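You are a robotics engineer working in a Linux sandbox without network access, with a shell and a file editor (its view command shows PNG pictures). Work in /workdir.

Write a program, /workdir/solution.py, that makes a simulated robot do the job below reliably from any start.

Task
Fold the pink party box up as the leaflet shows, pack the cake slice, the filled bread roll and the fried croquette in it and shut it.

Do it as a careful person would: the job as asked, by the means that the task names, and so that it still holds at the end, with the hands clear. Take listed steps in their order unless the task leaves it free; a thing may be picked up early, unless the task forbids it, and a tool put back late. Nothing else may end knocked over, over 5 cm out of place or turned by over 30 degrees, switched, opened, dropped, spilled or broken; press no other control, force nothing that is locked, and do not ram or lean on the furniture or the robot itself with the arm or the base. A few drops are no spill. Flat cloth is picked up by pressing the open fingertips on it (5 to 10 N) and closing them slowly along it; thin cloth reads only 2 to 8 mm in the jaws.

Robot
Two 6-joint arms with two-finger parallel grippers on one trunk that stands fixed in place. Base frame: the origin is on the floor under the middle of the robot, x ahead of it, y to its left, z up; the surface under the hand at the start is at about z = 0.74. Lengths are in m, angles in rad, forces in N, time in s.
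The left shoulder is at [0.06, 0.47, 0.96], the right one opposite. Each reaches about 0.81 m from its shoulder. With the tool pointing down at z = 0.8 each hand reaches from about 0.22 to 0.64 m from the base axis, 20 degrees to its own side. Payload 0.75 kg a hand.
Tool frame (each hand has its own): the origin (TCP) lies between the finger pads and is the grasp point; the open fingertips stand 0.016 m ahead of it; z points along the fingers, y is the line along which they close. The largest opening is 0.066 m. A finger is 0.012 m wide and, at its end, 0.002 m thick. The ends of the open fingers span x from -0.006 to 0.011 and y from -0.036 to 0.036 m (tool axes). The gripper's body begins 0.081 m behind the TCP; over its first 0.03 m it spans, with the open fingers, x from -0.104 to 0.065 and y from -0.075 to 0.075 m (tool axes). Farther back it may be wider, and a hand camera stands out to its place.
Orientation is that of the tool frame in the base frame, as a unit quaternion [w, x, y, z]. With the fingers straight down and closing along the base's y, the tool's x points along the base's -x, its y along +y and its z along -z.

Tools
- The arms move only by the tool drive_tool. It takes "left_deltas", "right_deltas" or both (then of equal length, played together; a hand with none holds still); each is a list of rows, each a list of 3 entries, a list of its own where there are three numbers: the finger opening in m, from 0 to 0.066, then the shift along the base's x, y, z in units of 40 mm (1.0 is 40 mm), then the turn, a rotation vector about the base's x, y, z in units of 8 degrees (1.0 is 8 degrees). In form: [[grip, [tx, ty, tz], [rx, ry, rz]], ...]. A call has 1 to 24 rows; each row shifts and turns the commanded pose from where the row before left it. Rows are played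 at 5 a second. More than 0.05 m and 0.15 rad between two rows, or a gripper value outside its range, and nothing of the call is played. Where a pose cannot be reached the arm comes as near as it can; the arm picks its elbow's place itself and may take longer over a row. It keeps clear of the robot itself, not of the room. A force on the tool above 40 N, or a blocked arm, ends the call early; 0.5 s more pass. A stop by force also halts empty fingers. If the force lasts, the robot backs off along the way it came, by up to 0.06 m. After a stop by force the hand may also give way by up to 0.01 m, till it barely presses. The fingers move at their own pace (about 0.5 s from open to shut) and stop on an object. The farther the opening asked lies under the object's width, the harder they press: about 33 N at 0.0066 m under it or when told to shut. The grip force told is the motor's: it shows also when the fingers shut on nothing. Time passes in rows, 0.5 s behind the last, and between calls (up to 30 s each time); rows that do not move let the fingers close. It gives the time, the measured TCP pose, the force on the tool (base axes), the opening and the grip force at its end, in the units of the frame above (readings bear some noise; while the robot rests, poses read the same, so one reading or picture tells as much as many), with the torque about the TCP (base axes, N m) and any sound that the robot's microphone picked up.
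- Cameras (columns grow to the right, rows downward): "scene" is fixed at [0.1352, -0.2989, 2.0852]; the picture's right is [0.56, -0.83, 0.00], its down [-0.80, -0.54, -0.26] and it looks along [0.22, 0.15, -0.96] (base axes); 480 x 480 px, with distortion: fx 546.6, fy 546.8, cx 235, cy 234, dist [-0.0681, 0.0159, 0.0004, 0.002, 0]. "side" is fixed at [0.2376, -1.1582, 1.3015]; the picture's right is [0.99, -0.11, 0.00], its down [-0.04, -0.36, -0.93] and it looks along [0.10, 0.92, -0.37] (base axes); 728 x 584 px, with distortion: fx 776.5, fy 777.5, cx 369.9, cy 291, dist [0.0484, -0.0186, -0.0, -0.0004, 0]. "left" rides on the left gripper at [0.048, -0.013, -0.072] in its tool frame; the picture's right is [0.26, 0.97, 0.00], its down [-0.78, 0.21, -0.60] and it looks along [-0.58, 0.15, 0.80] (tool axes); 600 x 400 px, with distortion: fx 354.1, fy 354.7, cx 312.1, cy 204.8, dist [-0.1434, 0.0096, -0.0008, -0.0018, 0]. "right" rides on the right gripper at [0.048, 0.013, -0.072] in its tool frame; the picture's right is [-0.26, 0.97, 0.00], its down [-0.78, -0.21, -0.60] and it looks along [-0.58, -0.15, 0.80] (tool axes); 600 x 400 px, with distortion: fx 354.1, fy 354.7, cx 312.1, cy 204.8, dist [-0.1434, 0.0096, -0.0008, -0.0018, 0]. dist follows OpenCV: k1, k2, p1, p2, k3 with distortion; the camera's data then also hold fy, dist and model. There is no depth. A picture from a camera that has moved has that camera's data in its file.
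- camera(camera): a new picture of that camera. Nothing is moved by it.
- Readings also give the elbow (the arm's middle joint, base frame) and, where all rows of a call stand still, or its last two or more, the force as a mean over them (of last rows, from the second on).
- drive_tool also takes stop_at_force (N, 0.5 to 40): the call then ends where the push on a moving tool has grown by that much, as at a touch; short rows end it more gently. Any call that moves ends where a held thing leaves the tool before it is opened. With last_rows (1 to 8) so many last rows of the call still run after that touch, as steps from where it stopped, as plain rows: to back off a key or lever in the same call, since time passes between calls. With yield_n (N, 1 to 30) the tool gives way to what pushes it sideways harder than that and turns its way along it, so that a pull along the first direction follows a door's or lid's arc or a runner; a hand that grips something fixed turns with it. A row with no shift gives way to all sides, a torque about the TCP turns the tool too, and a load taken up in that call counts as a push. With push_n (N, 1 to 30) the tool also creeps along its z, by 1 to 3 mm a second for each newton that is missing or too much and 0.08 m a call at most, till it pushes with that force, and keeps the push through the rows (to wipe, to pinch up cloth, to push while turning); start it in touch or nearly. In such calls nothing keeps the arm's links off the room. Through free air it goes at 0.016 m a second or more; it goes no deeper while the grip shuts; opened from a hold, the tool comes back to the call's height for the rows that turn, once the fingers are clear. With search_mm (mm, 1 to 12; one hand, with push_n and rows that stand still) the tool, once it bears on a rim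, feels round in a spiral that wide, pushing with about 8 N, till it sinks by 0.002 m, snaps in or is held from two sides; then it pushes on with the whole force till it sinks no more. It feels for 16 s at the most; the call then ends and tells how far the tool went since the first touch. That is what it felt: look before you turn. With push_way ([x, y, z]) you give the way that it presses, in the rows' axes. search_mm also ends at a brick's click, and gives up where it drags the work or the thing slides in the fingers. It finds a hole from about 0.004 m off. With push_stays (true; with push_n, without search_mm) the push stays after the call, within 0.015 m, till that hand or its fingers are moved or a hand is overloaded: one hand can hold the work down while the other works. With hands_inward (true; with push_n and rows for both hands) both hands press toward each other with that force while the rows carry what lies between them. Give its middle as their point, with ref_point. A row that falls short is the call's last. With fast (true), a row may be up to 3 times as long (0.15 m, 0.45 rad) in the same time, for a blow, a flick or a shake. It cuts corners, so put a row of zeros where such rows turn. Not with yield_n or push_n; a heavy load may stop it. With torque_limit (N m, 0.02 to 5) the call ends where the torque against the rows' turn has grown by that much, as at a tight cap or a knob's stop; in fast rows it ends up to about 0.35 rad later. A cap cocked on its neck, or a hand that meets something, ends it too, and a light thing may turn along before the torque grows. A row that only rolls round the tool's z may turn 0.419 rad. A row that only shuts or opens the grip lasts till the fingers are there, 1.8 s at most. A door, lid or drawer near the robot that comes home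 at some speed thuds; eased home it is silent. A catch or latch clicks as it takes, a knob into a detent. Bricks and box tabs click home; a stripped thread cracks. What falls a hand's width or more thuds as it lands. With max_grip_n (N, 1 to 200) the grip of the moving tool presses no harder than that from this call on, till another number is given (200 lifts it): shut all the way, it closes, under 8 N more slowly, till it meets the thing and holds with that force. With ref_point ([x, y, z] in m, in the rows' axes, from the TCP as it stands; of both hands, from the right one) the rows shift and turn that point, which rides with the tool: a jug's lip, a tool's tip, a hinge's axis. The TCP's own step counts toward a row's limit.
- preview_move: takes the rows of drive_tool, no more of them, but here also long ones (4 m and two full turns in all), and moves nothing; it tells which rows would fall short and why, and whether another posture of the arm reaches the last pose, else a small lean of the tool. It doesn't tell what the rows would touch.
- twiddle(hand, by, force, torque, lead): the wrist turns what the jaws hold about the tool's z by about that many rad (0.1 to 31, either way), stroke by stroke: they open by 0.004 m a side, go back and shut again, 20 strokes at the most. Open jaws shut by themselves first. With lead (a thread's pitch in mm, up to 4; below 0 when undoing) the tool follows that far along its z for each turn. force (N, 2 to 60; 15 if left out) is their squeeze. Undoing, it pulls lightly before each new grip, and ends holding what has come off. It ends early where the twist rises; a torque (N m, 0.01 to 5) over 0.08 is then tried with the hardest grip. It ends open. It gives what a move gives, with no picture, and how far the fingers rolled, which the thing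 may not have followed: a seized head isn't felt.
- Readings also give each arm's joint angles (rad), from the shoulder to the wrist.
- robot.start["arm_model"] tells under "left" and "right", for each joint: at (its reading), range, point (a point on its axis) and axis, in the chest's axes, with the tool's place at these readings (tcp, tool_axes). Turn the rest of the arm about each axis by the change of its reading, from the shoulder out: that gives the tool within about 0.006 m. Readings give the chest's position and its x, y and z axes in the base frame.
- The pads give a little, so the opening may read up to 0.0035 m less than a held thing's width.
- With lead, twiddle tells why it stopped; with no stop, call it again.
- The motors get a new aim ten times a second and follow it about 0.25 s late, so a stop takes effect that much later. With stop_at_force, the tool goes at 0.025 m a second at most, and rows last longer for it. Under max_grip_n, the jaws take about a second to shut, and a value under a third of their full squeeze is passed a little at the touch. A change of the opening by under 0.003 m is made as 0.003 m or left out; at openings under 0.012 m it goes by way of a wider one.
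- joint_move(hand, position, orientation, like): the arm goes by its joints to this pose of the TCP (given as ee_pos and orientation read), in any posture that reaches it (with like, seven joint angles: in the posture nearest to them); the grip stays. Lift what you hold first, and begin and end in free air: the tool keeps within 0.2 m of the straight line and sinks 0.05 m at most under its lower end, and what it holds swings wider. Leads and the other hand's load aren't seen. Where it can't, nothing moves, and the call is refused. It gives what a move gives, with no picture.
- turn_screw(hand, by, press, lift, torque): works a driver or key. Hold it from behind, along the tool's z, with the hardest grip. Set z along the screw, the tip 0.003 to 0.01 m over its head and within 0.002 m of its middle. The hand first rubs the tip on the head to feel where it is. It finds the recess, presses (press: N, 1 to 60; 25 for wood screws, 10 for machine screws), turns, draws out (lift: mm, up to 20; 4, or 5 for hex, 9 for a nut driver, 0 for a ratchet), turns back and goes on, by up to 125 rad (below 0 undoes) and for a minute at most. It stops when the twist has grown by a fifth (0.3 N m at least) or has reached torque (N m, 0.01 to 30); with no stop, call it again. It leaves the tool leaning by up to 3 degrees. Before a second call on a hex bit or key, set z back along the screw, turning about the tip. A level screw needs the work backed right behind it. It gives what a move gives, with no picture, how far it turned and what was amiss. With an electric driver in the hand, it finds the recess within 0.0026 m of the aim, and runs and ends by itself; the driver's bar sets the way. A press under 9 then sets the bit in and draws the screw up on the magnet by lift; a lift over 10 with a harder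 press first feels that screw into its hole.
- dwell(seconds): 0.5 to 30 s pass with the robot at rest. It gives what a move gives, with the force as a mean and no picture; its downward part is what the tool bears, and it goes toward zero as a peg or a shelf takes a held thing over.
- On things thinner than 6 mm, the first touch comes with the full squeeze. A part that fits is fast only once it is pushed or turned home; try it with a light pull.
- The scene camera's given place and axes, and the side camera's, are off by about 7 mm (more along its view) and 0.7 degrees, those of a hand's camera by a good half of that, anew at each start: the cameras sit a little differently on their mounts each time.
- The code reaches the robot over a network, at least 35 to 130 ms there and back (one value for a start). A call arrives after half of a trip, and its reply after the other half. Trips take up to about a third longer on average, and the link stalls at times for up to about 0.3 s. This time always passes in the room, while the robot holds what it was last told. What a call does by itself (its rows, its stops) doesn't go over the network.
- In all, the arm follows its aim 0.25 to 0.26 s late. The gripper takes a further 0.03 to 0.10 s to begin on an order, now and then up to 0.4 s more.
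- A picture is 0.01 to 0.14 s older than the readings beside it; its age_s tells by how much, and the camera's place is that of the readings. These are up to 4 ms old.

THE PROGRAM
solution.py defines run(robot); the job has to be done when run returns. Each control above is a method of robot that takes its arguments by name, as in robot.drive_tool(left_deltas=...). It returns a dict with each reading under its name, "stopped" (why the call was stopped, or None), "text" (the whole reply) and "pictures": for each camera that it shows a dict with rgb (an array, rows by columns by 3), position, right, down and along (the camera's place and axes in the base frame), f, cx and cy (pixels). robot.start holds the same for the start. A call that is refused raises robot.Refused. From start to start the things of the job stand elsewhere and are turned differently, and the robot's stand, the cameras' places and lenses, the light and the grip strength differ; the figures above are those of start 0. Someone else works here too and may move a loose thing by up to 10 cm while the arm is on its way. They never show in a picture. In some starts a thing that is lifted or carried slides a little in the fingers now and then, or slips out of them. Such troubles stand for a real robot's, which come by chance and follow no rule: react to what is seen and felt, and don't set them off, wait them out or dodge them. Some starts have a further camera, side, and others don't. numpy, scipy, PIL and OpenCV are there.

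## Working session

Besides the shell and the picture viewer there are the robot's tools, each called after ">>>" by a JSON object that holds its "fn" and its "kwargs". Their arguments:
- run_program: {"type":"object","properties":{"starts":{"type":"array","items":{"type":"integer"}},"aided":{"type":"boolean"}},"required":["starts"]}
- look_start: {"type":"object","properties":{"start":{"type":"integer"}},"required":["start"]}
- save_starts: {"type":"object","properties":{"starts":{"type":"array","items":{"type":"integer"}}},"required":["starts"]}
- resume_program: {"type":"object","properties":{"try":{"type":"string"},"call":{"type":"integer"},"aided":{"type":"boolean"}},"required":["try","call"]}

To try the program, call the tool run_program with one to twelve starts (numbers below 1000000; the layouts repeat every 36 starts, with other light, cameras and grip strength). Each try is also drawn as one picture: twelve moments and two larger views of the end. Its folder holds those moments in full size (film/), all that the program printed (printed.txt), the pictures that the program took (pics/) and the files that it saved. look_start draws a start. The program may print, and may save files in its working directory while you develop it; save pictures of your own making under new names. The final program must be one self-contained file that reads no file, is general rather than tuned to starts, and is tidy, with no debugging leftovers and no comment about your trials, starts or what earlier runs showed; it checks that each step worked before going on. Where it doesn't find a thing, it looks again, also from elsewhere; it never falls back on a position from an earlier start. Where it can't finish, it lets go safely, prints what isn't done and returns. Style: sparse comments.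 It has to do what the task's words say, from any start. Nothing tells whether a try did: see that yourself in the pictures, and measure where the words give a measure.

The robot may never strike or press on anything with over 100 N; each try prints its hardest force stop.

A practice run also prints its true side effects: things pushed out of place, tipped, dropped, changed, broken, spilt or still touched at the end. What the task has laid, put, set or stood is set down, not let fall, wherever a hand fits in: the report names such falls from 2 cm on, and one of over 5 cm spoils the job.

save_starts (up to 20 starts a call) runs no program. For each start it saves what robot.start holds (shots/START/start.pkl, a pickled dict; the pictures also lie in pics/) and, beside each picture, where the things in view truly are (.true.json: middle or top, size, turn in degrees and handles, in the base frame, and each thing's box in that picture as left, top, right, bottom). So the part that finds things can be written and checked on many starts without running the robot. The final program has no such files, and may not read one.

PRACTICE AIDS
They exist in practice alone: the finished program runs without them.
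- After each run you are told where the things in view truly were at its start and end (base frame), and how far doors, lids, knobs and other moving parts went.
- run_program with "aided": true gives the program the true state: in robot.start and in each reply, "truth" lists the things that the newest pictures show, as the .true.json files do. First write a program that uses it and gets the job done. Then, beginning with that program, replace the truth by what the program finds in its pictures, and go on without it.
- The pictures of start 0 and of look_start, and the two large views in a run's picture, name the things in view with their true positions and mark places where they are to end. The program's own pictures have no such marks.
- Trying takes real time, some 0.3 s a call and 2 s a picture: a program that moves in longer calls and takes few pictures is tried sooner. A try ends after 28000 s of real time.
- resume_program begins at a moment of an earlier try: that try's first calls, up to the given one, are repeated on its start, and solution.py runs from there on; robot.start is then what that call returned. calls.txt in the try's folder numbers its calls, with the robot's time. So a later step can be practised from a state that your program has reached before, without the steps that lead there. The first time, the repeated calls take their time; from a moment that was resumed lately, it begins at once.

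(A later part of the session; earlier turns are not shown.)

>>> {"fn": "run_program", "kwargs": {"starts": [22,2,30,31,32,17,18,19], "aided": true}}

```text
start 22: the program ran to its end; ended at 1086 s after 480 calls; force stops 0; side effects: none; picture: runs/080_start22/film.png
truly, at the start (base frame, m): pink party box middle [0.405, 0.223, 0.741], turned -14.0 degrees; cake slice middle [0.309, 0.011, 0.754], turned -25.0 degrees; pink party box inside top [0.406, 0.224, 0.743], turned -14.0 degrees; filled bread roll middle [0.416, -0.06, 0.754], turned 164.0 degrees; fried croquette middle [0.538, 0.004, 0.75], turned 51.0 degrees; pink party box back wall middle [0.428, 0.316, 0.741], turned to -0.0 degrees (shut 90.0, open 0.0); pink party box left back ear middle [0.32, 0.339, 0.741], turned to 0.0 degrees (shut 90.0, open 0.0); pink party box lid middle [0.449, 0.404, 0.741], turned to -0.0 degrees (shut 90.0, open 0.0); pink party box left lid wing middle [0.354, 0.43, 0.741], turned to 0.0 degrees (shut 90.0, open 0.0); pink party box left side middle [0.298, 0.249, 0.741], turned to -0.0 degrees (shut 90.0, open 0.0); pink party box lid flap middle [0.47, 0.487, 0.741], turned to -0.0 degrees (shut 90.0, open 0.0); pink party box right back ear middle [0.534, 0.286, 0.741], turned to 0.0 degrees (shut 90.0, open 0.0); pink party box right lid wing middle [0.545, 0.383, 0.741], turned to 0.0 degrees (shut 90.0, open 0.0); pink party box inner wall middle [0.367, 0.067, 0.741], turned to -0.0 degrees (shut 90.0, open 0.0); pink party box wall top middle [0.375, 0.098, 0.741], turned to -0.0 degrees (shut 90.0, open 0.0); pink party box right side middle [0.513, 0.196, 0.741], turned to -0.0 degrees (shut 90.0, open 0.0)
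truly, at the end (base frame, m): pink party box middle [0.382, 0.009, 0.741], turned -1.0 degrees; cake slice middle [0.415, -0.002, 0.757], turned -2.0 degrees; pink party box inside top [0.382, 0.01, 0.743], turned -1.0 degrees; filled bread roll middle [0.338, 0.01, 0.757], turned 164.0 degrees; fried croquette middle [0.386, 0.046, 0.753], turned 178.0 degrees; pink party box wall top middle [0.381, -0.055, 0.8], turned to 80.1 degrees (shut 90.0, open 0.0); pink party box left front ear middle [0.329, -0.054, 0.77], turned to 89.6 degrees (shut 90.0, open 0.0); pink party box front wall middle [0.381, -0.058, 0.771], turned to 89.6 degrees (shut 90.0, open 0.0); pink party box inner wall middle [0.381, -0.051, 0.772], turned to 99.0 degrees (shut 90.0, open 0.0); pink party box lid flap middle [0.381, -0.047, 0.768], turned to 84.8 degrees (shut 90.0, open 0.0); pink party box left side middle [0.301, 0.01, 0.771], turned to 90.6 degrees (shut 90.0, open 0.0); pink party box left lid wing middle [0.306, 0.015, 0.775], turned to 90.7 degrees (shut 90.0, open 0.0); pink party box right front ear middle [0.432, -0.056, 0.77], turned to 89.6 degrees (shut 90.0, open 0.0); pink party box lid middle [0.382, 0.016, 0.796], turned to 95.0 degrees (shut 90.0, open 0.0); pink party box left back ear middle [0.332, 0.073, 0.77], turned to 90.1 degrees (shut 90.0, open 0.0); pink party box back wall middle [0.384, 0.076, 0.771], turned to 88.0 degrees (shut 90.0, open 0.0)
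truly, parts that move: pink party box back wall turns from 90 (shut) to 0 (open) degrees: -0 at the start, -0.4 to 90.6 on the way, 88 at the end; pink party box left back ear turns from 90 (shut) to 0 (open) degrees: 0 at the start, -78.9 to 167.6 on the way, 90.1 at the end; pink party box lid turns from 90 (shut) to 0 (open) degrees: -0 at the start, -0.4 to 95 on the way, 95 at the end; pink party box left lid wing turns from 90 (shut) to 0 (open) degrees: 0 at the start, 0 to 172 on the way, 90.7 at the end; pink party box left side turns from 90 (shut) to 0 (open) degrees: -0 at the start, -0 to 161.3 on the way, 90.6 at the end; pink party box lid flap turns from 90 (shut) to 0 (open) degrees: -0 at the start, -0 to 120.7 on the way, 84.8 at the end; pink party box right back ear turns from 90 (shut) to 0 (open) degrees: 0 at the start, -76.6 to 171.2 on the way, 89.5 at the end; pink party box right lid wing turns from 90 (shut) to 0 (open) degrees: 0 at the start, 0 to 172 on the way, 100.4 at the end
17 DONE at call 480 cpu 241

start 2: the program ran to its end; ended at 1143 s after 503 calls; force stops 0; side effects: none; picture: runs/080_start2/film.png
truly, at the start (base frame, m): pink party box middle [0.382, 0.255, 0.741], turned 25.0 degrees; cake slice middle [0.501, -0.018, 0.754], turned -83.0 degrees; pink party box inside top [0.381, 0.257, 0.743], turned 25.0 degrees; filled bread roll middle [0.51, -0.121, 0.754], turned 73.0 degrees; fried croquette middle [0.299, 0.043, 0.75], turned 148.0 degrees; pink party box back wall middle [0.342, 0.342, 0.741], turned to -0.0 degrees (shut 90.0, open 0.0); pink party box right side middle [0.482, 0.302, 0.741], turned to -0.0 degrees (shut 90.0, open 0.0); pink party box front wall middle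 [0.422, 0.168, 0.741], turned to -0.0 degrees (shut 90.0, open 0.0); pink party box left side middle [0.282, 0.209, 0.741], turned to -0.0 degrees (shut 90.0, open 0.0); pink party box right back ear middle [0.443, 0.386, 0.741], turned to 0.0 degrees (shut 90.0, open 0.0); pink party box left back ear middle [0.243, 0.293, 0.741], turned to 0.0 degrees (shut 90.0, open 0.0); pink party box wall top middle [0.436, 0.139, 0.741], turned to -0.0 degrees (shut 90.0, open 0.0); pink party box right front ear middle [0.521, 0.218, 0.741], turned to -0.0 degrees (shut 90.0, open 0.0); pink party box left front ear middle [0.321, 0.125, 0.741], turned to -0.0 degrees (shut 90.0, open 0.0); pink party box lid middle [0.304, 0.424, 0.741], turned to -0.0 degrees (shut 90.0, open 0.0); pink party box inner wall middle [0.449, 0.11, 0.741], turned to -0.0 degrees (shut 90.0, open 0.0)
truly, at the end (base frame, m): pink party box middle [0.381, 0.007, 0.741], turned -2.0 degrees; cake slice middle [0.41, -0.002, 0.757], turned 179.0 degrees; pink party box inside top [0.381, 0.008, 0.743], turned -2.0 degrees; filled bread roll middle [0.34, 0.01, 0.757], turned 74.0 degrees; fried croquette middle [0.386, 0.048, 0.753], turned 180.0 degrees; pink party box wall top middle [0.379, -0.057, 0.8], turned to 85.3 degrees (shut 90.0, open 0.0); pink party box left front ear middle [0.327, -0.055, 0.77], turned to 89.6 degrees (shut 90.0, open 0.0); pink party box front wall middle [0.379, -0.06, 0.771], turned to 89.5 degrees (shut 90.0, open 0.0); pink party box inner wall middle [0.379, -0.053, 0.771], turned to 94.0 degrees (shut 90.0, open 0.0); pink party box lid flap middle [0.379, -0.049, 0.768], turned to 84.8 degrees (shut 90.0, open 0.0); pink party box left side middle [0.299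, 0.009, 0.771], turned to 90.4 degrees (shut 90.0, open 0.0); pink party box right front ear middle [0.431, -0.058, 0.77], turned to 89.6 degrees (shut 90.0, open 0.0); pink party box left lid wing middle [0.305, 0.014, 0.775], turned to 92.7 degrees (shut 90.0, open 0.0); pink party box lid middle [0.381, 0.014, 0.796], turned to 95.0 degrees (shut 90.0, open 0.0); pink party box left back ear middle [0.331, 0.071, 0.77], turned to 89.5 degrees (shut 90.0, open 0.0); pink party box back wall middle [0.383, 0.074, 0.771], turned to 88.0 degrees (shut 90.0, open 0.0)
truly, parts that move: pink party box back wall turns from 90 (shut) to 0 (open) degrees: -0 at the start, -0.3 to 90.5 on the way, 88 at the end; pink party box right side turns from 90 (shut) to 0 (open) degrees: -0 at the start, -0 to 160.3 on the way, 90.1 at the end; pink party box front wall turns from 90 (shut) to 0 (open) degrees: -0 at the start, -0 to 90.5 on the way, 89.5 at the end; pink party box left side turns from 90 (shut) to 0 (open) degrees: -0 at the start, -0 to 161.1 on the way, 90.4 at the end; pink party box right back ear turns from 90 (shut) to 0 (open) degrees: 0 at the start, -75.7 to 171.6 on the way, 89.5 at the end; pink party box left back ear turns from 90 (shut) to 0 (open) degrees: 0 at the start, -78.2 to 167.1 on the way, 89.5 at the end; pink party box wall top turns from 90 (shut) to 0 (open) degrees: -0 at the start, -0 to 96.5 on the way, 85.3 at the end; pink party box right front ear turns from 90 (shut) to 0 (open) degrees: -0 at the start, -75.7 to 156.4 on the way, 89.6 at the end
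16 trying again: the cake slice has moved
16 trying again: the cake slice has moved
17 DONE at call 503 cpu 258

start 30: the program ran to its end; ended at 1098 s after 481 calls; force stops 0; side effects: none; picture: runs/080_start30/film.png
truly, at the start (base frame, m): pink party box middle [0.445, 0.061, 0.741], turned 13.0 degrees; cake slice middle [0.466, -0.29, 0.754], turned 17.0 degrees; pink party box inside top [0.445, 0.063, 0.743], turned 13.0 degrees; filled bread roll middle [0.34, -0.273, 0.754], turned -171.0 degrees; fried croquette middle [0.434, -0.205, 0.75], turned 166.0 degrees; pink party box left front ear middle [0.357, -0.053, 0.741], turned to -0.0 degrees (shut 90.0, open 0.0); pink party box inner wall middle [0.48, -0.095, 0.741], turned to -0.0 degrees (shut 90.0, open 0.0); pink party box left side middle [0.337, 0.037, 0.741], turned to -0.0 degrees (shut 90.0, open 0.0); pink party box left back ear middle [0.317, 0.128, 0.741], turned to 0.0 degrees (shut 90.0, open 0.0); pink party box wall top middle [0.473, -0.064, 0.741], turned to -0.0 degrees (shut 90.0, open 0.0); pink party box front wall middle [0.466, -0.032, 0.741], turned to -0.0 degrees (shut 90.0, open 0.0); pink party box left lid wing middle [0.308, 0.225, 0.741], turned to 0.0 degrees (shut 90.0, open 0.0); pink party box back wall middle [0.424, 0.155, 0.741], turned to -0.0 degrees (shut 90.0, open 0.0); pink party box lid middle [0.404, 0.243, 0.741], turned to -0.0 degrees (shut 90.0, open 0.0); pink party box right front ear middle [0.573, -0.005, 0.741], turned to -0.0 degrees (shut 90.0, open 0.0); pink party box right side middle [0.553, 0.086, 0.741], turned to -0.0 degrees (shut 90.0, open 0.0)
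truly, at the end (base frame, m): pink party box middle [0.386, 0.005, 0.741], turned 0.0 degrees; cake slice middle [0.413, -0.006, 0.757], turned 0.0 degrees; pink party box inside top [0.386, 0.007, 0.743], turned 0.0 degrees; filled bread roll middle [0.341, 0.006, 0.757], turned -166.0 degrees; fried croquette middle [0.39, 0.04, 0.753], turned -179.0 degrees; pink party box wall top middle [0.386, -0.058, 0.8], turned to 90.1 degrees (shut 90.0, open 0.0); pink party box left front ear middle [0.334, -0.058, 0.77], turned to 89.6 degrees (shut 90.0, open 0.0); pink party box front wall middle [0.386, -0.061, 0.771], turned to 89.5 degrees (shut 90.0, open 0.0); pink party box inner wall middle [0.386, -0.054, 0.771], turned to 89.2 degrees (shut 90.0, open 0.0); pink party box lid flap middle [0.386, -0.05, 0.768], turned to 84.8 degrees (shut 90.0, open 0.0); pink party box left side middle [0.305, 0.006, 0.771], turned to 90.2 degrees (shut 90.0, open 0.0); pink party box left lid wing middle [0.31, 0.011, 0.775], turned to 91.4 degrees (shut 90.0, open 0.0); pink party box lid middle [0.386, 0.012, 0.796], turned to 95.0 degrees (shut 90.0, open 0.0); pink party box right front ear middle [0.437, -0.058, 0.77], turned to 89.6 degrees (shut 90.0, open 0.0); pink party box left back ear middle [0.335, 0.069, 0.77], turned to 89.7 degrees (shut 90.0, open 0.0); pink party box back wall middle [0.387, 0.073, 0.771], turned to 88.0 degrees (shut 90.0, open 0.0)
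truly, parts that move: pink party box left front ear turns from 90 (shut) to 0 (open) degrees: -0 at the start, -78 to 156.4 on the way, 89.6 at the end; pink party box inner wall turns from 90 (shut) to 0 (open) degrees: -0 at the start, -0 to 105.1 on the way, 89.2 at the end; pink party box left side turns from 90 (shut) to 0 (open) degrees: -0 at the start, -0 to 161 on the way, 90.2 at the end; pink party box left back ear turns from 90 (shut) to 0 (open) degrees: 0 at the start, -77.9 to 170.1 on the way, 89.7 at the end; pink party box wall top turns from 90 (shut) to 0 (open) degrees: -0 at the start, -0 to 96.6 on the way, 90.1 at the end; pink party box front wall turns from 90 (shut) to 0 (open) degrees: -0 at the start, -0 to 90.6 on the way, 89.5 at the end; pink party box left lid wing turns from 90 (shut) to 0 (open) degrees: 0 at the start, 0 to 172 on the way, 91.4 at the end; pink party box back wall turns from 90 (shut) to 0 (open) degrees: -0 at the start, -0.1 to 90.5 on the way, 88 at the end
17 DONE at call 481 cpu 237

start 31: the program ran to its end; ended at 1113 s after 487 calls; force stops 0; side effects: none; picture: runs/080_start31/film.png
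truly, at the start (base frame, m): pink party box middle [0.432, 0.037, 0.741], turned 21.0 degrees; cake slice middle [0.371, -0.201, 0.754], turned 13.0 degrees; pink party box inside top [0.431, 0.039, 0.743], turned 21.0 degrees; filled bread roll middle [0.539, -0.25, 0.754], turned 131.0 degrees; fried croquette middle [0.398, -0.309, 0.75], turned -136.0 degrees; pink party box left side middle [0.328, -0.001, 0.741], turned to -0.0 degrees (shut 90.0, open 0.0); pink party box left back ear middle [0.296, 0.085, 0.741], turned to 0.0 degrees (shut 90.0, open 0.0); pink party box back wall middle [0.398, 0.127, 0.741], turned to -0.0 degrees (shut 90.0, open 0.0); pink party box left front ear middle [0.361, -0.088, 0.741], turned to -0.0 degrees (shut 90.0, open 0.0); pink party box left lid wing middle [0.273, 0.18, 0.741], turned to 0.0 degrees (shut 90.0, open 0.0); pink party box front wall middle [0.465, -0.052, 0.741], turned to -0.0 degrees (shut 90.0, open 0.0); pink party box lid middle [0.366, 0.212, 0.741], turned to -0.0 degrees (shut 90.0, open 0.0); pink party box wall top middle [0.477, -0.083, 0.741], turned to -0.0 degrees (shut 90.0, open 0.0); pink party box right side middle [0.535, 0.076, 0.741], turned to -0.0 degrees (shut 90.0, open 0.0); pink party box right back ear middle [0.503, 0.163, 0.741], turned to 0.0 degrees (shut 90.0, open 0.0); pink party box inner wall middle [0.488, -0.113, 0.741], turned to -0.0 degrees (shut 90.0, open 0.0)
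truly, at the end (base frame, m): pink party box middle [0.377, 0.013, 0.741], turned 1.0 degrees; cake slice middle [0.402, 0.006, 0.757], turned 1.0 degrees; pink party box inside top [0.377, 0.015, 0.743], turned 1.0 degrees; filled bread roll middle [0.336, 0.012, 0.757], turned 131.0 degrees; fried croquette middle [0.38, 0.052, 0.753], turned -176.0 degrees; pink party box wall top middle [0.378, -0.05, 0.8], turned to 84.7 degrees (shut 90.0, open 0.0); pink party box left front ear middle [0.326, -0.051, 0.77], turned to 89.6 degrees (shut 90.0, open 0.0); pink party box front wall middle [0.378, -0.054, 0.771], turned to 89.5 degrees (shut 90.0, open 0.0); pink party box inner wall middle [0.378, -0.046, 0.771], turned to 94.6 degrees (shut 90.0, open 0.0); pink party box lid flap middle [0.378, -0.042, 0.768], turned to 84.8 degrees (shut 90.0, open 0.0); pink party box left side middle [0.296, 0.012, 0.771], turned to 90.5 degrees (shut 90.0, open 0.0); pink party box left lid wing middle [0.301, 0.018, 0.775], turned to 91.5 degrees (shut 90.0, open 0.0); pink party box right front ear middle [0.429, -0.05, 0.77], turned to 89.6 degrees (shut 90.0, open 0.0); pink party box lid middle [0.377, 0.02, 0.796], turned to 95.0 degrees (shut 90.0, open 0.0); pink party box left back ear middle [0.325, 0.076, 0.77], turned to 89.5 degrees (shut 90.0, open 0.0); pink party box back wall middle [0.376, 0.081, 0.771], turned to 88.0 degrees (shut 90.0, open 0.0)
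truly, parts that move: pink party box left side turns from 90 (shut) to 0 (open) degrees: -0 at the start, -0 to 161 on the way, 90.5 at the end; pink party box left back ear turns from 90 (shut) to 0 (open) degrees: 0 at the start, -78.2 to 164.3 on the way, 89.5 at the end; pink party box back wall turns from 90 (shut) to 0 (open) degrees: -0 at the start, -0.8 to 90.5 on the way, 88 at the end; pink party box left front ear turns from 90 (shut) to 0 (open) degrees: -0 at the start, -78.2 to 157.2 on the way, 89.6 at the end; pink party box left lid wing turns from 90 (shut) to 0 (open) degrees: 0 at the start, 0 to 172 on the way, 91.5 at the end; pink party box front wall turns from 90 (shut) to 0 (open) degrees: -0 at the start, -0 to 90.6 on the way, 89.5 at the end; pink party box lid turns from 90 (shut) to 0 (open) degrees: -0 at the start, -0.4 to 95 on the way, 95 at the end; pink party box wall top turns from 90 (shut) to 0 (open) degrees: -0 at the start, -0.1 to 97.1 on the way, 84.7 at the end
17 DONE at call 487 cpu 239

start 32: the program ran to its end; ended at 1097 s after 483 calls; force stops 0; side effects: none; picture: runs/080_start32/film.png
truly, at the start (base frame, m): pink party box middle [0.493, 0.139, 0.741], turned -1.0 degrees; cake slice middle [0.417, -0.167, 0.754], turned -52.0 degrees; pink party box inside top [0.493, 0.14, 0.743], turned -1.0 degrees; filled bread roll middle [0.523, -0.259, 0.754], turned 104.0 degrees; fried croquette middle [0.368, -0.266, 0.75], turned -138.0 degrees; pink party box left front ear middle [0.381, 0.048, 0.741], turned to -0.0 degrees (shut 90.0, open 0.0); pink party box left side middle [0.382, 0.141, 0.741], turned to -0.0 degrees (shut 90.0, open 0.0); pink party box front wall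 middle [0.491, 0.043, 0.741], turned to -0.0 degrees (shut 90.0, open 0.0); pink party box left back ear middle [0.384, 0.233, 0.741], turned to 0.0 degrees (shut 90.0, open 0.0); pink party box wall top middle [0.491, 0.011, 0.741], turned to -0.0 degrees (shut 90.0, open 0.0); pink party box inner wall middle [0.49, -0.021, 0.741], turned to -0.0 degrees (shut 90.0, open 0.0); pink party box back wall middle [0.494, 0.235, 0.741], turned to -0.0 degrees (shut 90.0, open 0.0); pink party box left lid wing middle [0.398, 0.33, 0.741], turned to 0.0 degrees (shut 90.0, open 0.0); pink party box right front ear middle [0.602, 0.044, 0.741], turned to -0.0 degrees (shut 90.0, open 0.0); pink party box right side middle [0.603, 0.137, 0.741], turned to -0.0 degrees (shut 90.0, open 0.0); pink party box lid middle [0.496, 0.325, 0.741], turned to -0.0 degrees (shut 90.0, open 0.0)
truly, at the end (base frame, m): pink party box middle [0.381, 0.005, 0.741], turned -1.0 degrees; cake slice middle [0.407, -0.003, 0.757], turned -1.0 degrees; pink party box inside top [0.381, 0.007, 0.743], turned -1.0 degrees; filled bread roll middle [0.344, 0.006, 0.757], turned 104.0 degrees; fried croquette middle [0.386, 0.046, 0.753], turned 179.0 degrees; pink party box wall top middle [0.38, -0.058, 0.8], turned to 87.0 degrees (shut 90.0, open 0.0); pink party box left front ear middle [0.328, -0.057, 0.77], turned to 89.6 degrees (shut 90.0, open 0.0); pink party box front wall middle [0.38, -0.062, 0.771], turned to 89.5 degrees (shut 90.0, open 0.0); pink party box inner wall middle [0.38, -0.055, 0.771], turned to 92.3 degrees (shut 90.0, open 0.0); pink party box lid flap middle [0.38, -0.05, 0.768], turned to 84.8 degrees (shut 90.0, open 0.0); pink party box left side middle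 [0.3, 0.007, 0.771], turned to 90.5 degrees (shut 90.0, open 0.0); pink party box left lid wing middle [0.305, 0.012, 0.775], turned to 92.3 degrees (shut 90.0, open 0.0); pink party box right front ear middle [0.432, -0.059, 0.77], turned to 89.6 degrees (shut 90.0, open 0.0); pink party box lid middle [0.382, 0.012, 0.796], turned to 95.0 degrees (shut 90.0, open 0.0); pink party box left back ear middle [0.331, 0.069, 0.77], turned to 89.9 degrees (shut 90.0, open 0.0); pink party box back wall middle [0.383, 0.073, 0.771], turned to 88.0 degrees (shut 90.0, open 0.0)
truly, parts that move: pink party box left front ear turns from 90 (shut) to 0 (open) degrees: -0 at the start, -77 to 154.8 on the way, 89.6 at the end; pink party box left side turns from 90 (shut) to 0 (open) degrees: -0 at the start, -0 to 160.7 on the way, 90.5 at the end; pink party box front wall turns from 90 (shut) to 0 (open) degrees: -0 at the start, -0 to 90.5 on the way, 89.5 at the end; pink party box left back ear turns from 90 (shut) to 0 (open) degrees: 0 at the start, -76.9 to 167.7 on the way, 89.9 at the end; pink party box wall top turns from 90 (shut) to 0 (open) degrees: -0 at the start, -0 to 96.8 on the way, 87 at the end; pink party box inner wall turns from 90 (shut) to 0 (open) degrees: -0 at the start, -0 to 111.1 on the way, 92.3 at the end; pink party box back wall turns from 90 (shut) to 0 (open) degrees: -0 at the start, -0.5 to 90.6 on the way, 88 at the end; pink party box left lid wing turns from 90 (shut) to 0 (open) degrees: 0 at the start, 0 to 172 on the way, 92.3 at the end
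17 DONE at call 483 cpu 246

start 17: the program ran to its end; ended at 1120 s after 488 calls; force stops 0; side effects: none; picture: runs/080_start17/film.png
truly, at the start (base frame, m): pink party box middle [0.44, 0.062, 0.741], turned -28.0 degrees; cake slice middle [0.513, -0.279, 0.754], turned -64.0 degrees; pink party box inside top [0.441, 0.064, 0.743], turned -28.0 degrees; filled bread roll middle [0.299, -0.198, 0.754], turned -165.0 degrees; fried croquette middle [0.492, -0.164, 0.75], turned 139.0 degrees; pink party box left front ear middle [0.299, 0.031, 0.741], turned to -0.0 degrees (shut 90.0, open 0.0); pink party box left side middle [0.342, 0.113, 0.741], turned to -0.0 degrees (shut 90.0, open 0.0); pink party box front wall middle [0.395, -0.023, 0.741], turned to -0.0 degrees (shut 90.0, open 0.0); pink party box wall top middle [0.38, -0.052, 0.741], turned to -0.0 degrees (shut 90.0, open 0.0); pink party box inner wall middle [0.366, -0.08, 0.741], turned to -0.0 degrees (shut 90.0, open 0.0); pink party box left back ear middle [0.385, 0.195, 0.741], turned to 0.0 degrees (shut 90.0, open 0.0); pink party box back wall middle [0.484, 0.147, 0.741], turned to -0.0 degrees (shut 90.0, open 0.0); pink party box right front ear middle [0.495, -0.071, 0.741], turned to -0.0 degrees (shut 90.0, open 0.0); pink party box right side middle [0.538, 0.011, 0.741], turned to -0.0 degrees (shut 90.0, open 0.0); pink party box left lid wing middle [0.44, 0.275, 0.741], turned to 0.0 degrees (shut 90.0, open 0.0); pink party box right back ear middle [0.581, 0.093, 0.741], turned to 0.0 degrees (shut 90.0, open 0.0)
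truly, at the end (base frame, m): pink party box middle [0.388, 0.009, 0.741], turned -1.0 degrees; cake slice middle [0.418, 0.003, 0.757], turned -1.0 degrees; pink party box inside top [0.388, 0.011, 0.743], turned -1.0 degrees; filled bread roll middle [0.345, 0.006, 0.757], turned -166.0 degrees; fried croquette middle [0.391, 0.046, 0.753], turned -180.0 degrees; pink party box wall top middle [0.387, -0.054, 0.8], turned to 86.0 degrees (shut 90.0, open 0.0); pink party box left front ear middle [0.335, -0.053, 0.77], turned to 89.6 degrees (shut 90.0, open 0.0); pink party box front wall middle [0.387, -0.057, 0.771], turned to 89.5 degrees (shut 90.0, open 0.0); pink party box inner wall middle [0.387, -0.05, 0.771], turned to 93.3 degrees (shut 90.0, open 0.0); pink party box lid flap middle [0.387, -0.046, 0.769], turned to 85.2 degrees (shut 90.0, open 0.0); pink party box left side middle [0.306, 0.01, 0.771], turned to 90.4 degrees (shut 90.0, open 0.0); pink party box left lid wing middle [0.312, 0.015, 0.775], turned to 93.0 degrees (shut 90.0, open 0.0); pink party box right front ear middle [0.439, -0.055, 0.77], turned to 89.6 degrees (shut 90.0, open 0.0); pink party box lid middle [0.388, 0.016, 0.797], turned to 94.6 degrees (shut 90.0, open 0.0); pink party box left back ear middle [0.336, 0.073, 0.77], turned to 89.5 degrees (shut 90.0, open 0.0); pink party box back wall middle [0.388, 0.077, 0.771], turned to 88.0 degrees (shut 90.0, open 0.0)
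truly, parts that move: pink party box left front ear turns from 90 (shut) to 0 (open) degrees: -0 at the start, -77.5 to 156.2 on the way, 89.6 at the end; pink party box left side turns from 90 (shut) to 0 (open) degrees: -0 at the start, -0 to 160.8 on the way, 90.4 at the end; pink party box front wall turns from 90 (shut) to 0 (open) degrees: -0 at the start, -0 to 90.5 on the way, 89.5 at the end; pink party box wall top turns from 90 (shut) to 0 (open) degrees: -0 at the start, -0 to 96.7 on the way, 86 at the end; pink party box inner wall turns from 90 (shut) to 0 (open) degrees: -0 at the start, -0 to 111 on the way, 93.3 at the end; pink party box left back ear turns from 90 (shut) to 0 (open) degrees: 0 at the start, -77.5 to 165 on the way, 89.5 at the end; pink party box back wall turns from 90 (shut) to 0 (open) degrees: -0 at the start, -0.4 to 90.5 on the way, 88 at the end; pink party box right front ear turns from 90 (shut) to 0 (open) degrees: -0 at the start, -77.1 to 152.5 on the way, 89.6 at the end
17 DONE at call 488 cpu 243

start 18: the program ran to its end; ended at 1196 s after 513 calls; force stops 0; side effects: none; picture: runs/080_start18/film.png
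truly, at the start (base frame, m): pink party box middle [0.422, 0.068, 0.741], turned -13.0 degrees; cake slice middle [0.298, -0.186, 0.754], turned -160.0 degrees; pink party box inside top [0.423, 0.07, 0.743], turned -13.0 degrees; filled bread roll middle [0.481, -0.311, 0.754], turned 73.0 degrees; fried croquette middle [0.6, -0.202, 0.75], turned 50.0 degrees; pink party box left side middle [0.314, 0.092, 0.741], turned to -0.0 degrees (shut 90.0, open 0.0); pink party box left front ear middle [0.294, 0.001, 0.741], turned to -0.0 degrees (shut 90.0, open 0.0); pink party box left back ear middle [0.335, 0.182, 0.741], turned to 0.0 degrees (shut 90.0, open 0.0); pink party box front wall middle [0.402, -0.026, 0.741], turned to -0.0 degrees (shut 90.0, open 0.0); pink party box back wall middle [0.443, 0.161, 0.741], turned to -0.0 degrees (shut 90.0, open 0.0); pink party box wall top middle [0.395, -0.057, 0.741], turned to -0.0 degrees (shut 90.0, open 0.0); pink party box left lid wing middle [0.367, 0.274, 0.741], turned to 0.0 degrees (shut 90.0, open 0.0); pink party box inner wall middle [0.388, -0.088, 0.741], turned to -0.0 degrees (shut 90.0, open 0.0); pink party box lid middle [0.463, 0.25, 0.741], turned to -0.0 degrees (shut 90.0, open 0.0); pink party box right side middle [0.53, 0.044, 0.741], turned to -0.0 degrees (shut 90.0, open 0.0); pink party box right front ear middle [0.51, -0.046, 0.741], turned to -0.0 degrees (shut 90.0, open 0.0)
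truly, at the end (base frame, m): pink party box middle [0.39, 0.003, 0.741], turned -1.0 degrees; cake slice middle [0.416, -0.009, 0.757], turned 179.0 degrees; pink party box inside top [0.39, 0.004, 0.743], turned -1.0 degrees; filled bread roll middle [0.35, 0.003, 0.757], turned 74.0 degrees; fried croquette middle [0.394, 0.039, 0.753], turned -1.0 degrees; pink party box wall top middle [0.388, -0.061, 0.8], turned to 82.4 degrees (shut 90.0, open 0.0); pink party box left front ear middle [0.336, -0.059, 0.77], turned to 89.6 degrees (shut 90.0, open 0.0); pink party box front wall middle [0.388, -0.064, 0.771], turned to 89.6 degrees (shut 90.0, open 0.0); pink party box inner wall middle [0.388, -0.057, 0.772], turned to 96.8 degrees (shut 90.0, open 0.0); pink party box lid flap middle [0.388, -0.052, 0.768], turned to 84.8 degrees (shut 90.0, open 0.0); pink party box left side middle [0.308, 0.005, 0.771], turned to 90.6 degrees (shut 90.0, open 0.0); pink party box left lid wing middle [0.314, 0.01, 0.775], turned to 92.4 degrees (shut 90.0, open 0.0); pink party box lid middle [0.39, 0.01, 0.796], turned to 95.0 degrees (shut 90.0, open 0.0); pink party box right front ear middle [0.44, -0.062, 0.77], turned to 89.6 degrees (shut 90.0, open 0.0); pink party box left back ear middle [0.339, 0.067, 0.77], turned to 89.7 degrees (shut 90.0, open 0.0); pink party box back wall middle [0.391, 0.07, 0.771], turned to 88.0 degrees (shut 90.0, open 0.0)
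truly, parts that move: pink party box left side turns from 90 (shut) to 0 (open) degrees: -0 at the start, -0 to 160.8 on the way, 90.6 at the end; pink party box left front ear turns from 90 (shut) to 0 (open) degrees: -0 at the start, -77.5 to 155.2 on the way, 89.6 at the end; pink party box left back ear turns from 90 (shut) to 0 (open) degrees: 0 at the start, -77.5 to 169 on the way, 89.7 at the end; pink party box front wall turns from 90 (shut) to 0 (open) degrees: -0 at the start, -0 to 90.5 on the way, 89.6 at the end; pink party box back wall turns from 90 (shut) to 0 (open) degrees: -0 at the start, -0.4 to 90.6 on the way, 88 at the end; pink party box wall top turns from 90 (shut) to 0 (open) degrees: -0 at the start, -0 to 97.3 on the way, 82.4 at the end; pink party box left lid wing turns from 90 (shut) to 0 (open) degrees: 0 at the start, 0 to 172 on the way, 92.4 at the end; pink party box inner wall turns from 90 (shut) to 0 (open) degrees: -0 at the start, -0 to 104.3 on the way, 96.8 at the end
1 trying again: the cake slice has moved
17 DONE at call 513 cpu 248

start 19: the program ran to its end; ended at 1107 s after 495 calls; force stops 0; side effects: none; picture: runs/080_start19/film.png
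truly, at the start (base frame, m): pink party box middle [0.448, 0.253, 0.741], turned -1.0 degrees; cake slice middle [0.439, -0.148, 0.754], turned 102.0 degrees; pink party box inside top [0.448, 0.255, 0.743], turned -1.0 degrees; filled bread roll middle [0.281, 0.033, 0.754], turned 47.0 degrees; fried croquette middle [0.367, -0.063, 0.75], turned -156.0 degrees; pink party box left side middle [0.337, 0.254, 0.741], turned to -0.0 degrees (shut 90.0, open 0.0); pink party box left front ear middle [0.336, 0.161, 0.741], turned to -0.0 degrees (shut 90.0, open 0.0); pink party box inner wall middle [0.446, 0.093, 0.741], turned to -0.0 degrees (shut 90.0, open 0.0); pink party box left back ear middle [0.338, 0.346, 0.741], turned to 0.0 degrees (shut 90.0, open 0.0); pink party box front wall middle [0.447, 0.157, 0.741], turned to -0.0 degrees (shut 90.0, open 0.0); pink party box wall top middle [0.447, 0.125, 0.741], turned to -0.0 degrees (shut 90.0, open 0.0); pink party box back wall middle [0.449, 0.349, 0.741], turned to -0.0 degrees (shut 90.0, open 0.0); pink party box left lid wing middle [0.351, 0.443, 0.741], turned to 0.0 degrees (shut 90.0, open 0.0); pink party box right side middle [0.558, 0.252, 0.741], turned to -0.0 degrees (shut 90.0, open 0.0); pink party box right front ear middle [0.557, 0.159, 0.741], turned to -0.0 degrees (shut 90.0, open 0.0); pink party box lid middle [0.449, 0.439, 0.741], turned to -0.0 degrees (shut 90.0, open 0.0)
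truly, at the end (base frame, m): pink party box middle [0.382, 0.005, 0.741], turned -1.0 degrees; cake slice middle [0.409, -0.005, 0.757], turned 179.0 degrees; pink party box inside top [0.382, 0.007, 0.743], turned -1.0 degrees; filled bread roll middle [0.344, 0.002, 0.757], turned 76.0 degrees; fried croquette middle [0.385, 0.044, 0.753], turned -179.0 degrees; pink party box wall top middle [0.381, -0.058, 0.8], turned to 86.6 degrees (shut 90.0, open 0.0); pink party box left front ear middle [0.33, -0.057, 0.77], turned to 89.6 degrees (shut 90.0, open 0.0); pink party box front wall middle [0.381, -0.062, 0.771], turned to 89.5 degrees (shut 90.0, open 0.0); pink party box inner wall middle [0.382, -0.055, 0.771], turned to 92.7 degrees (shut 90.0, open 0.0); pink party box lid flap middle [0.382, -0.05, 0.769], turned to 85.2 degrees (shut 90.0, open 0.0); pink party box left side middle [0.301, 0.006, 0.771], turned to 90.2 degrees (shut 90.0, open 0.0); pink party box left lid wing middle [0.307, 0.011, 0.775], turned to 92.6 degrees (shut 90.0, open 0.0); pink party box right front ear middle [0.433, -0.059, 0.77], turned to 89.6 degrees (shut 90.0, open 0.0); pink party box lid middle [0.383, 0.012, 0.797], turned to 94.6 degrees (shut 90.0, open 0.0); pink party box left back ear middle [0.331, 0.069, 0.77], turned to 89.6 degrees (shut 90.0, open 0.0); pink party box back wall middle [0.384, 0.073, 0.771], turned to 88.0 degrees (shut 90.0, open 0.0)
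truly, parts that move: pink party box left side turns from 90 (shut) to 0 (open) degrees: -0 at the start, -0 to 161.3 on the way, 90.2 at the end; pink party box left front ear turns from 90 (shut) to 0 (open) degrees: -0 at the start, -78.9 to 153.9 on the way, 89.6 at the end; pink party box inner wall turns from 90 (shut) to 0 (open) degrees: -0 at the start, -0 to 109.5 on the way, 92.7 at the end; pink party box left back ear turns from 90 (shut) to 0 (open) degrees: 0 at the start, -78.8 to 167.9 on the way, 89.6 at the end; pink party box front wall turns from 90 (shut) to 0 (open) degrees: -0 at the start, -0 to 90.5 on the way, 89.5 at the end; pink party box wall top turns from 90 (shut) to 0 (open) degrees: -0 at the start, -0 to 96.8 on the way, 86.6 at the end; pink party box back wall turns from 90 (shut) to 0 (open) degrees: -0 at the start, -0.7 to 90.6 on the way, 88 at the end; pink party box left lid wing turns from 90 (shut) to 0 (open) degrees: 0 at the start, 0 to 172 on the way, 92.6 at the end
17 DONE at call 495 cpu 240
```

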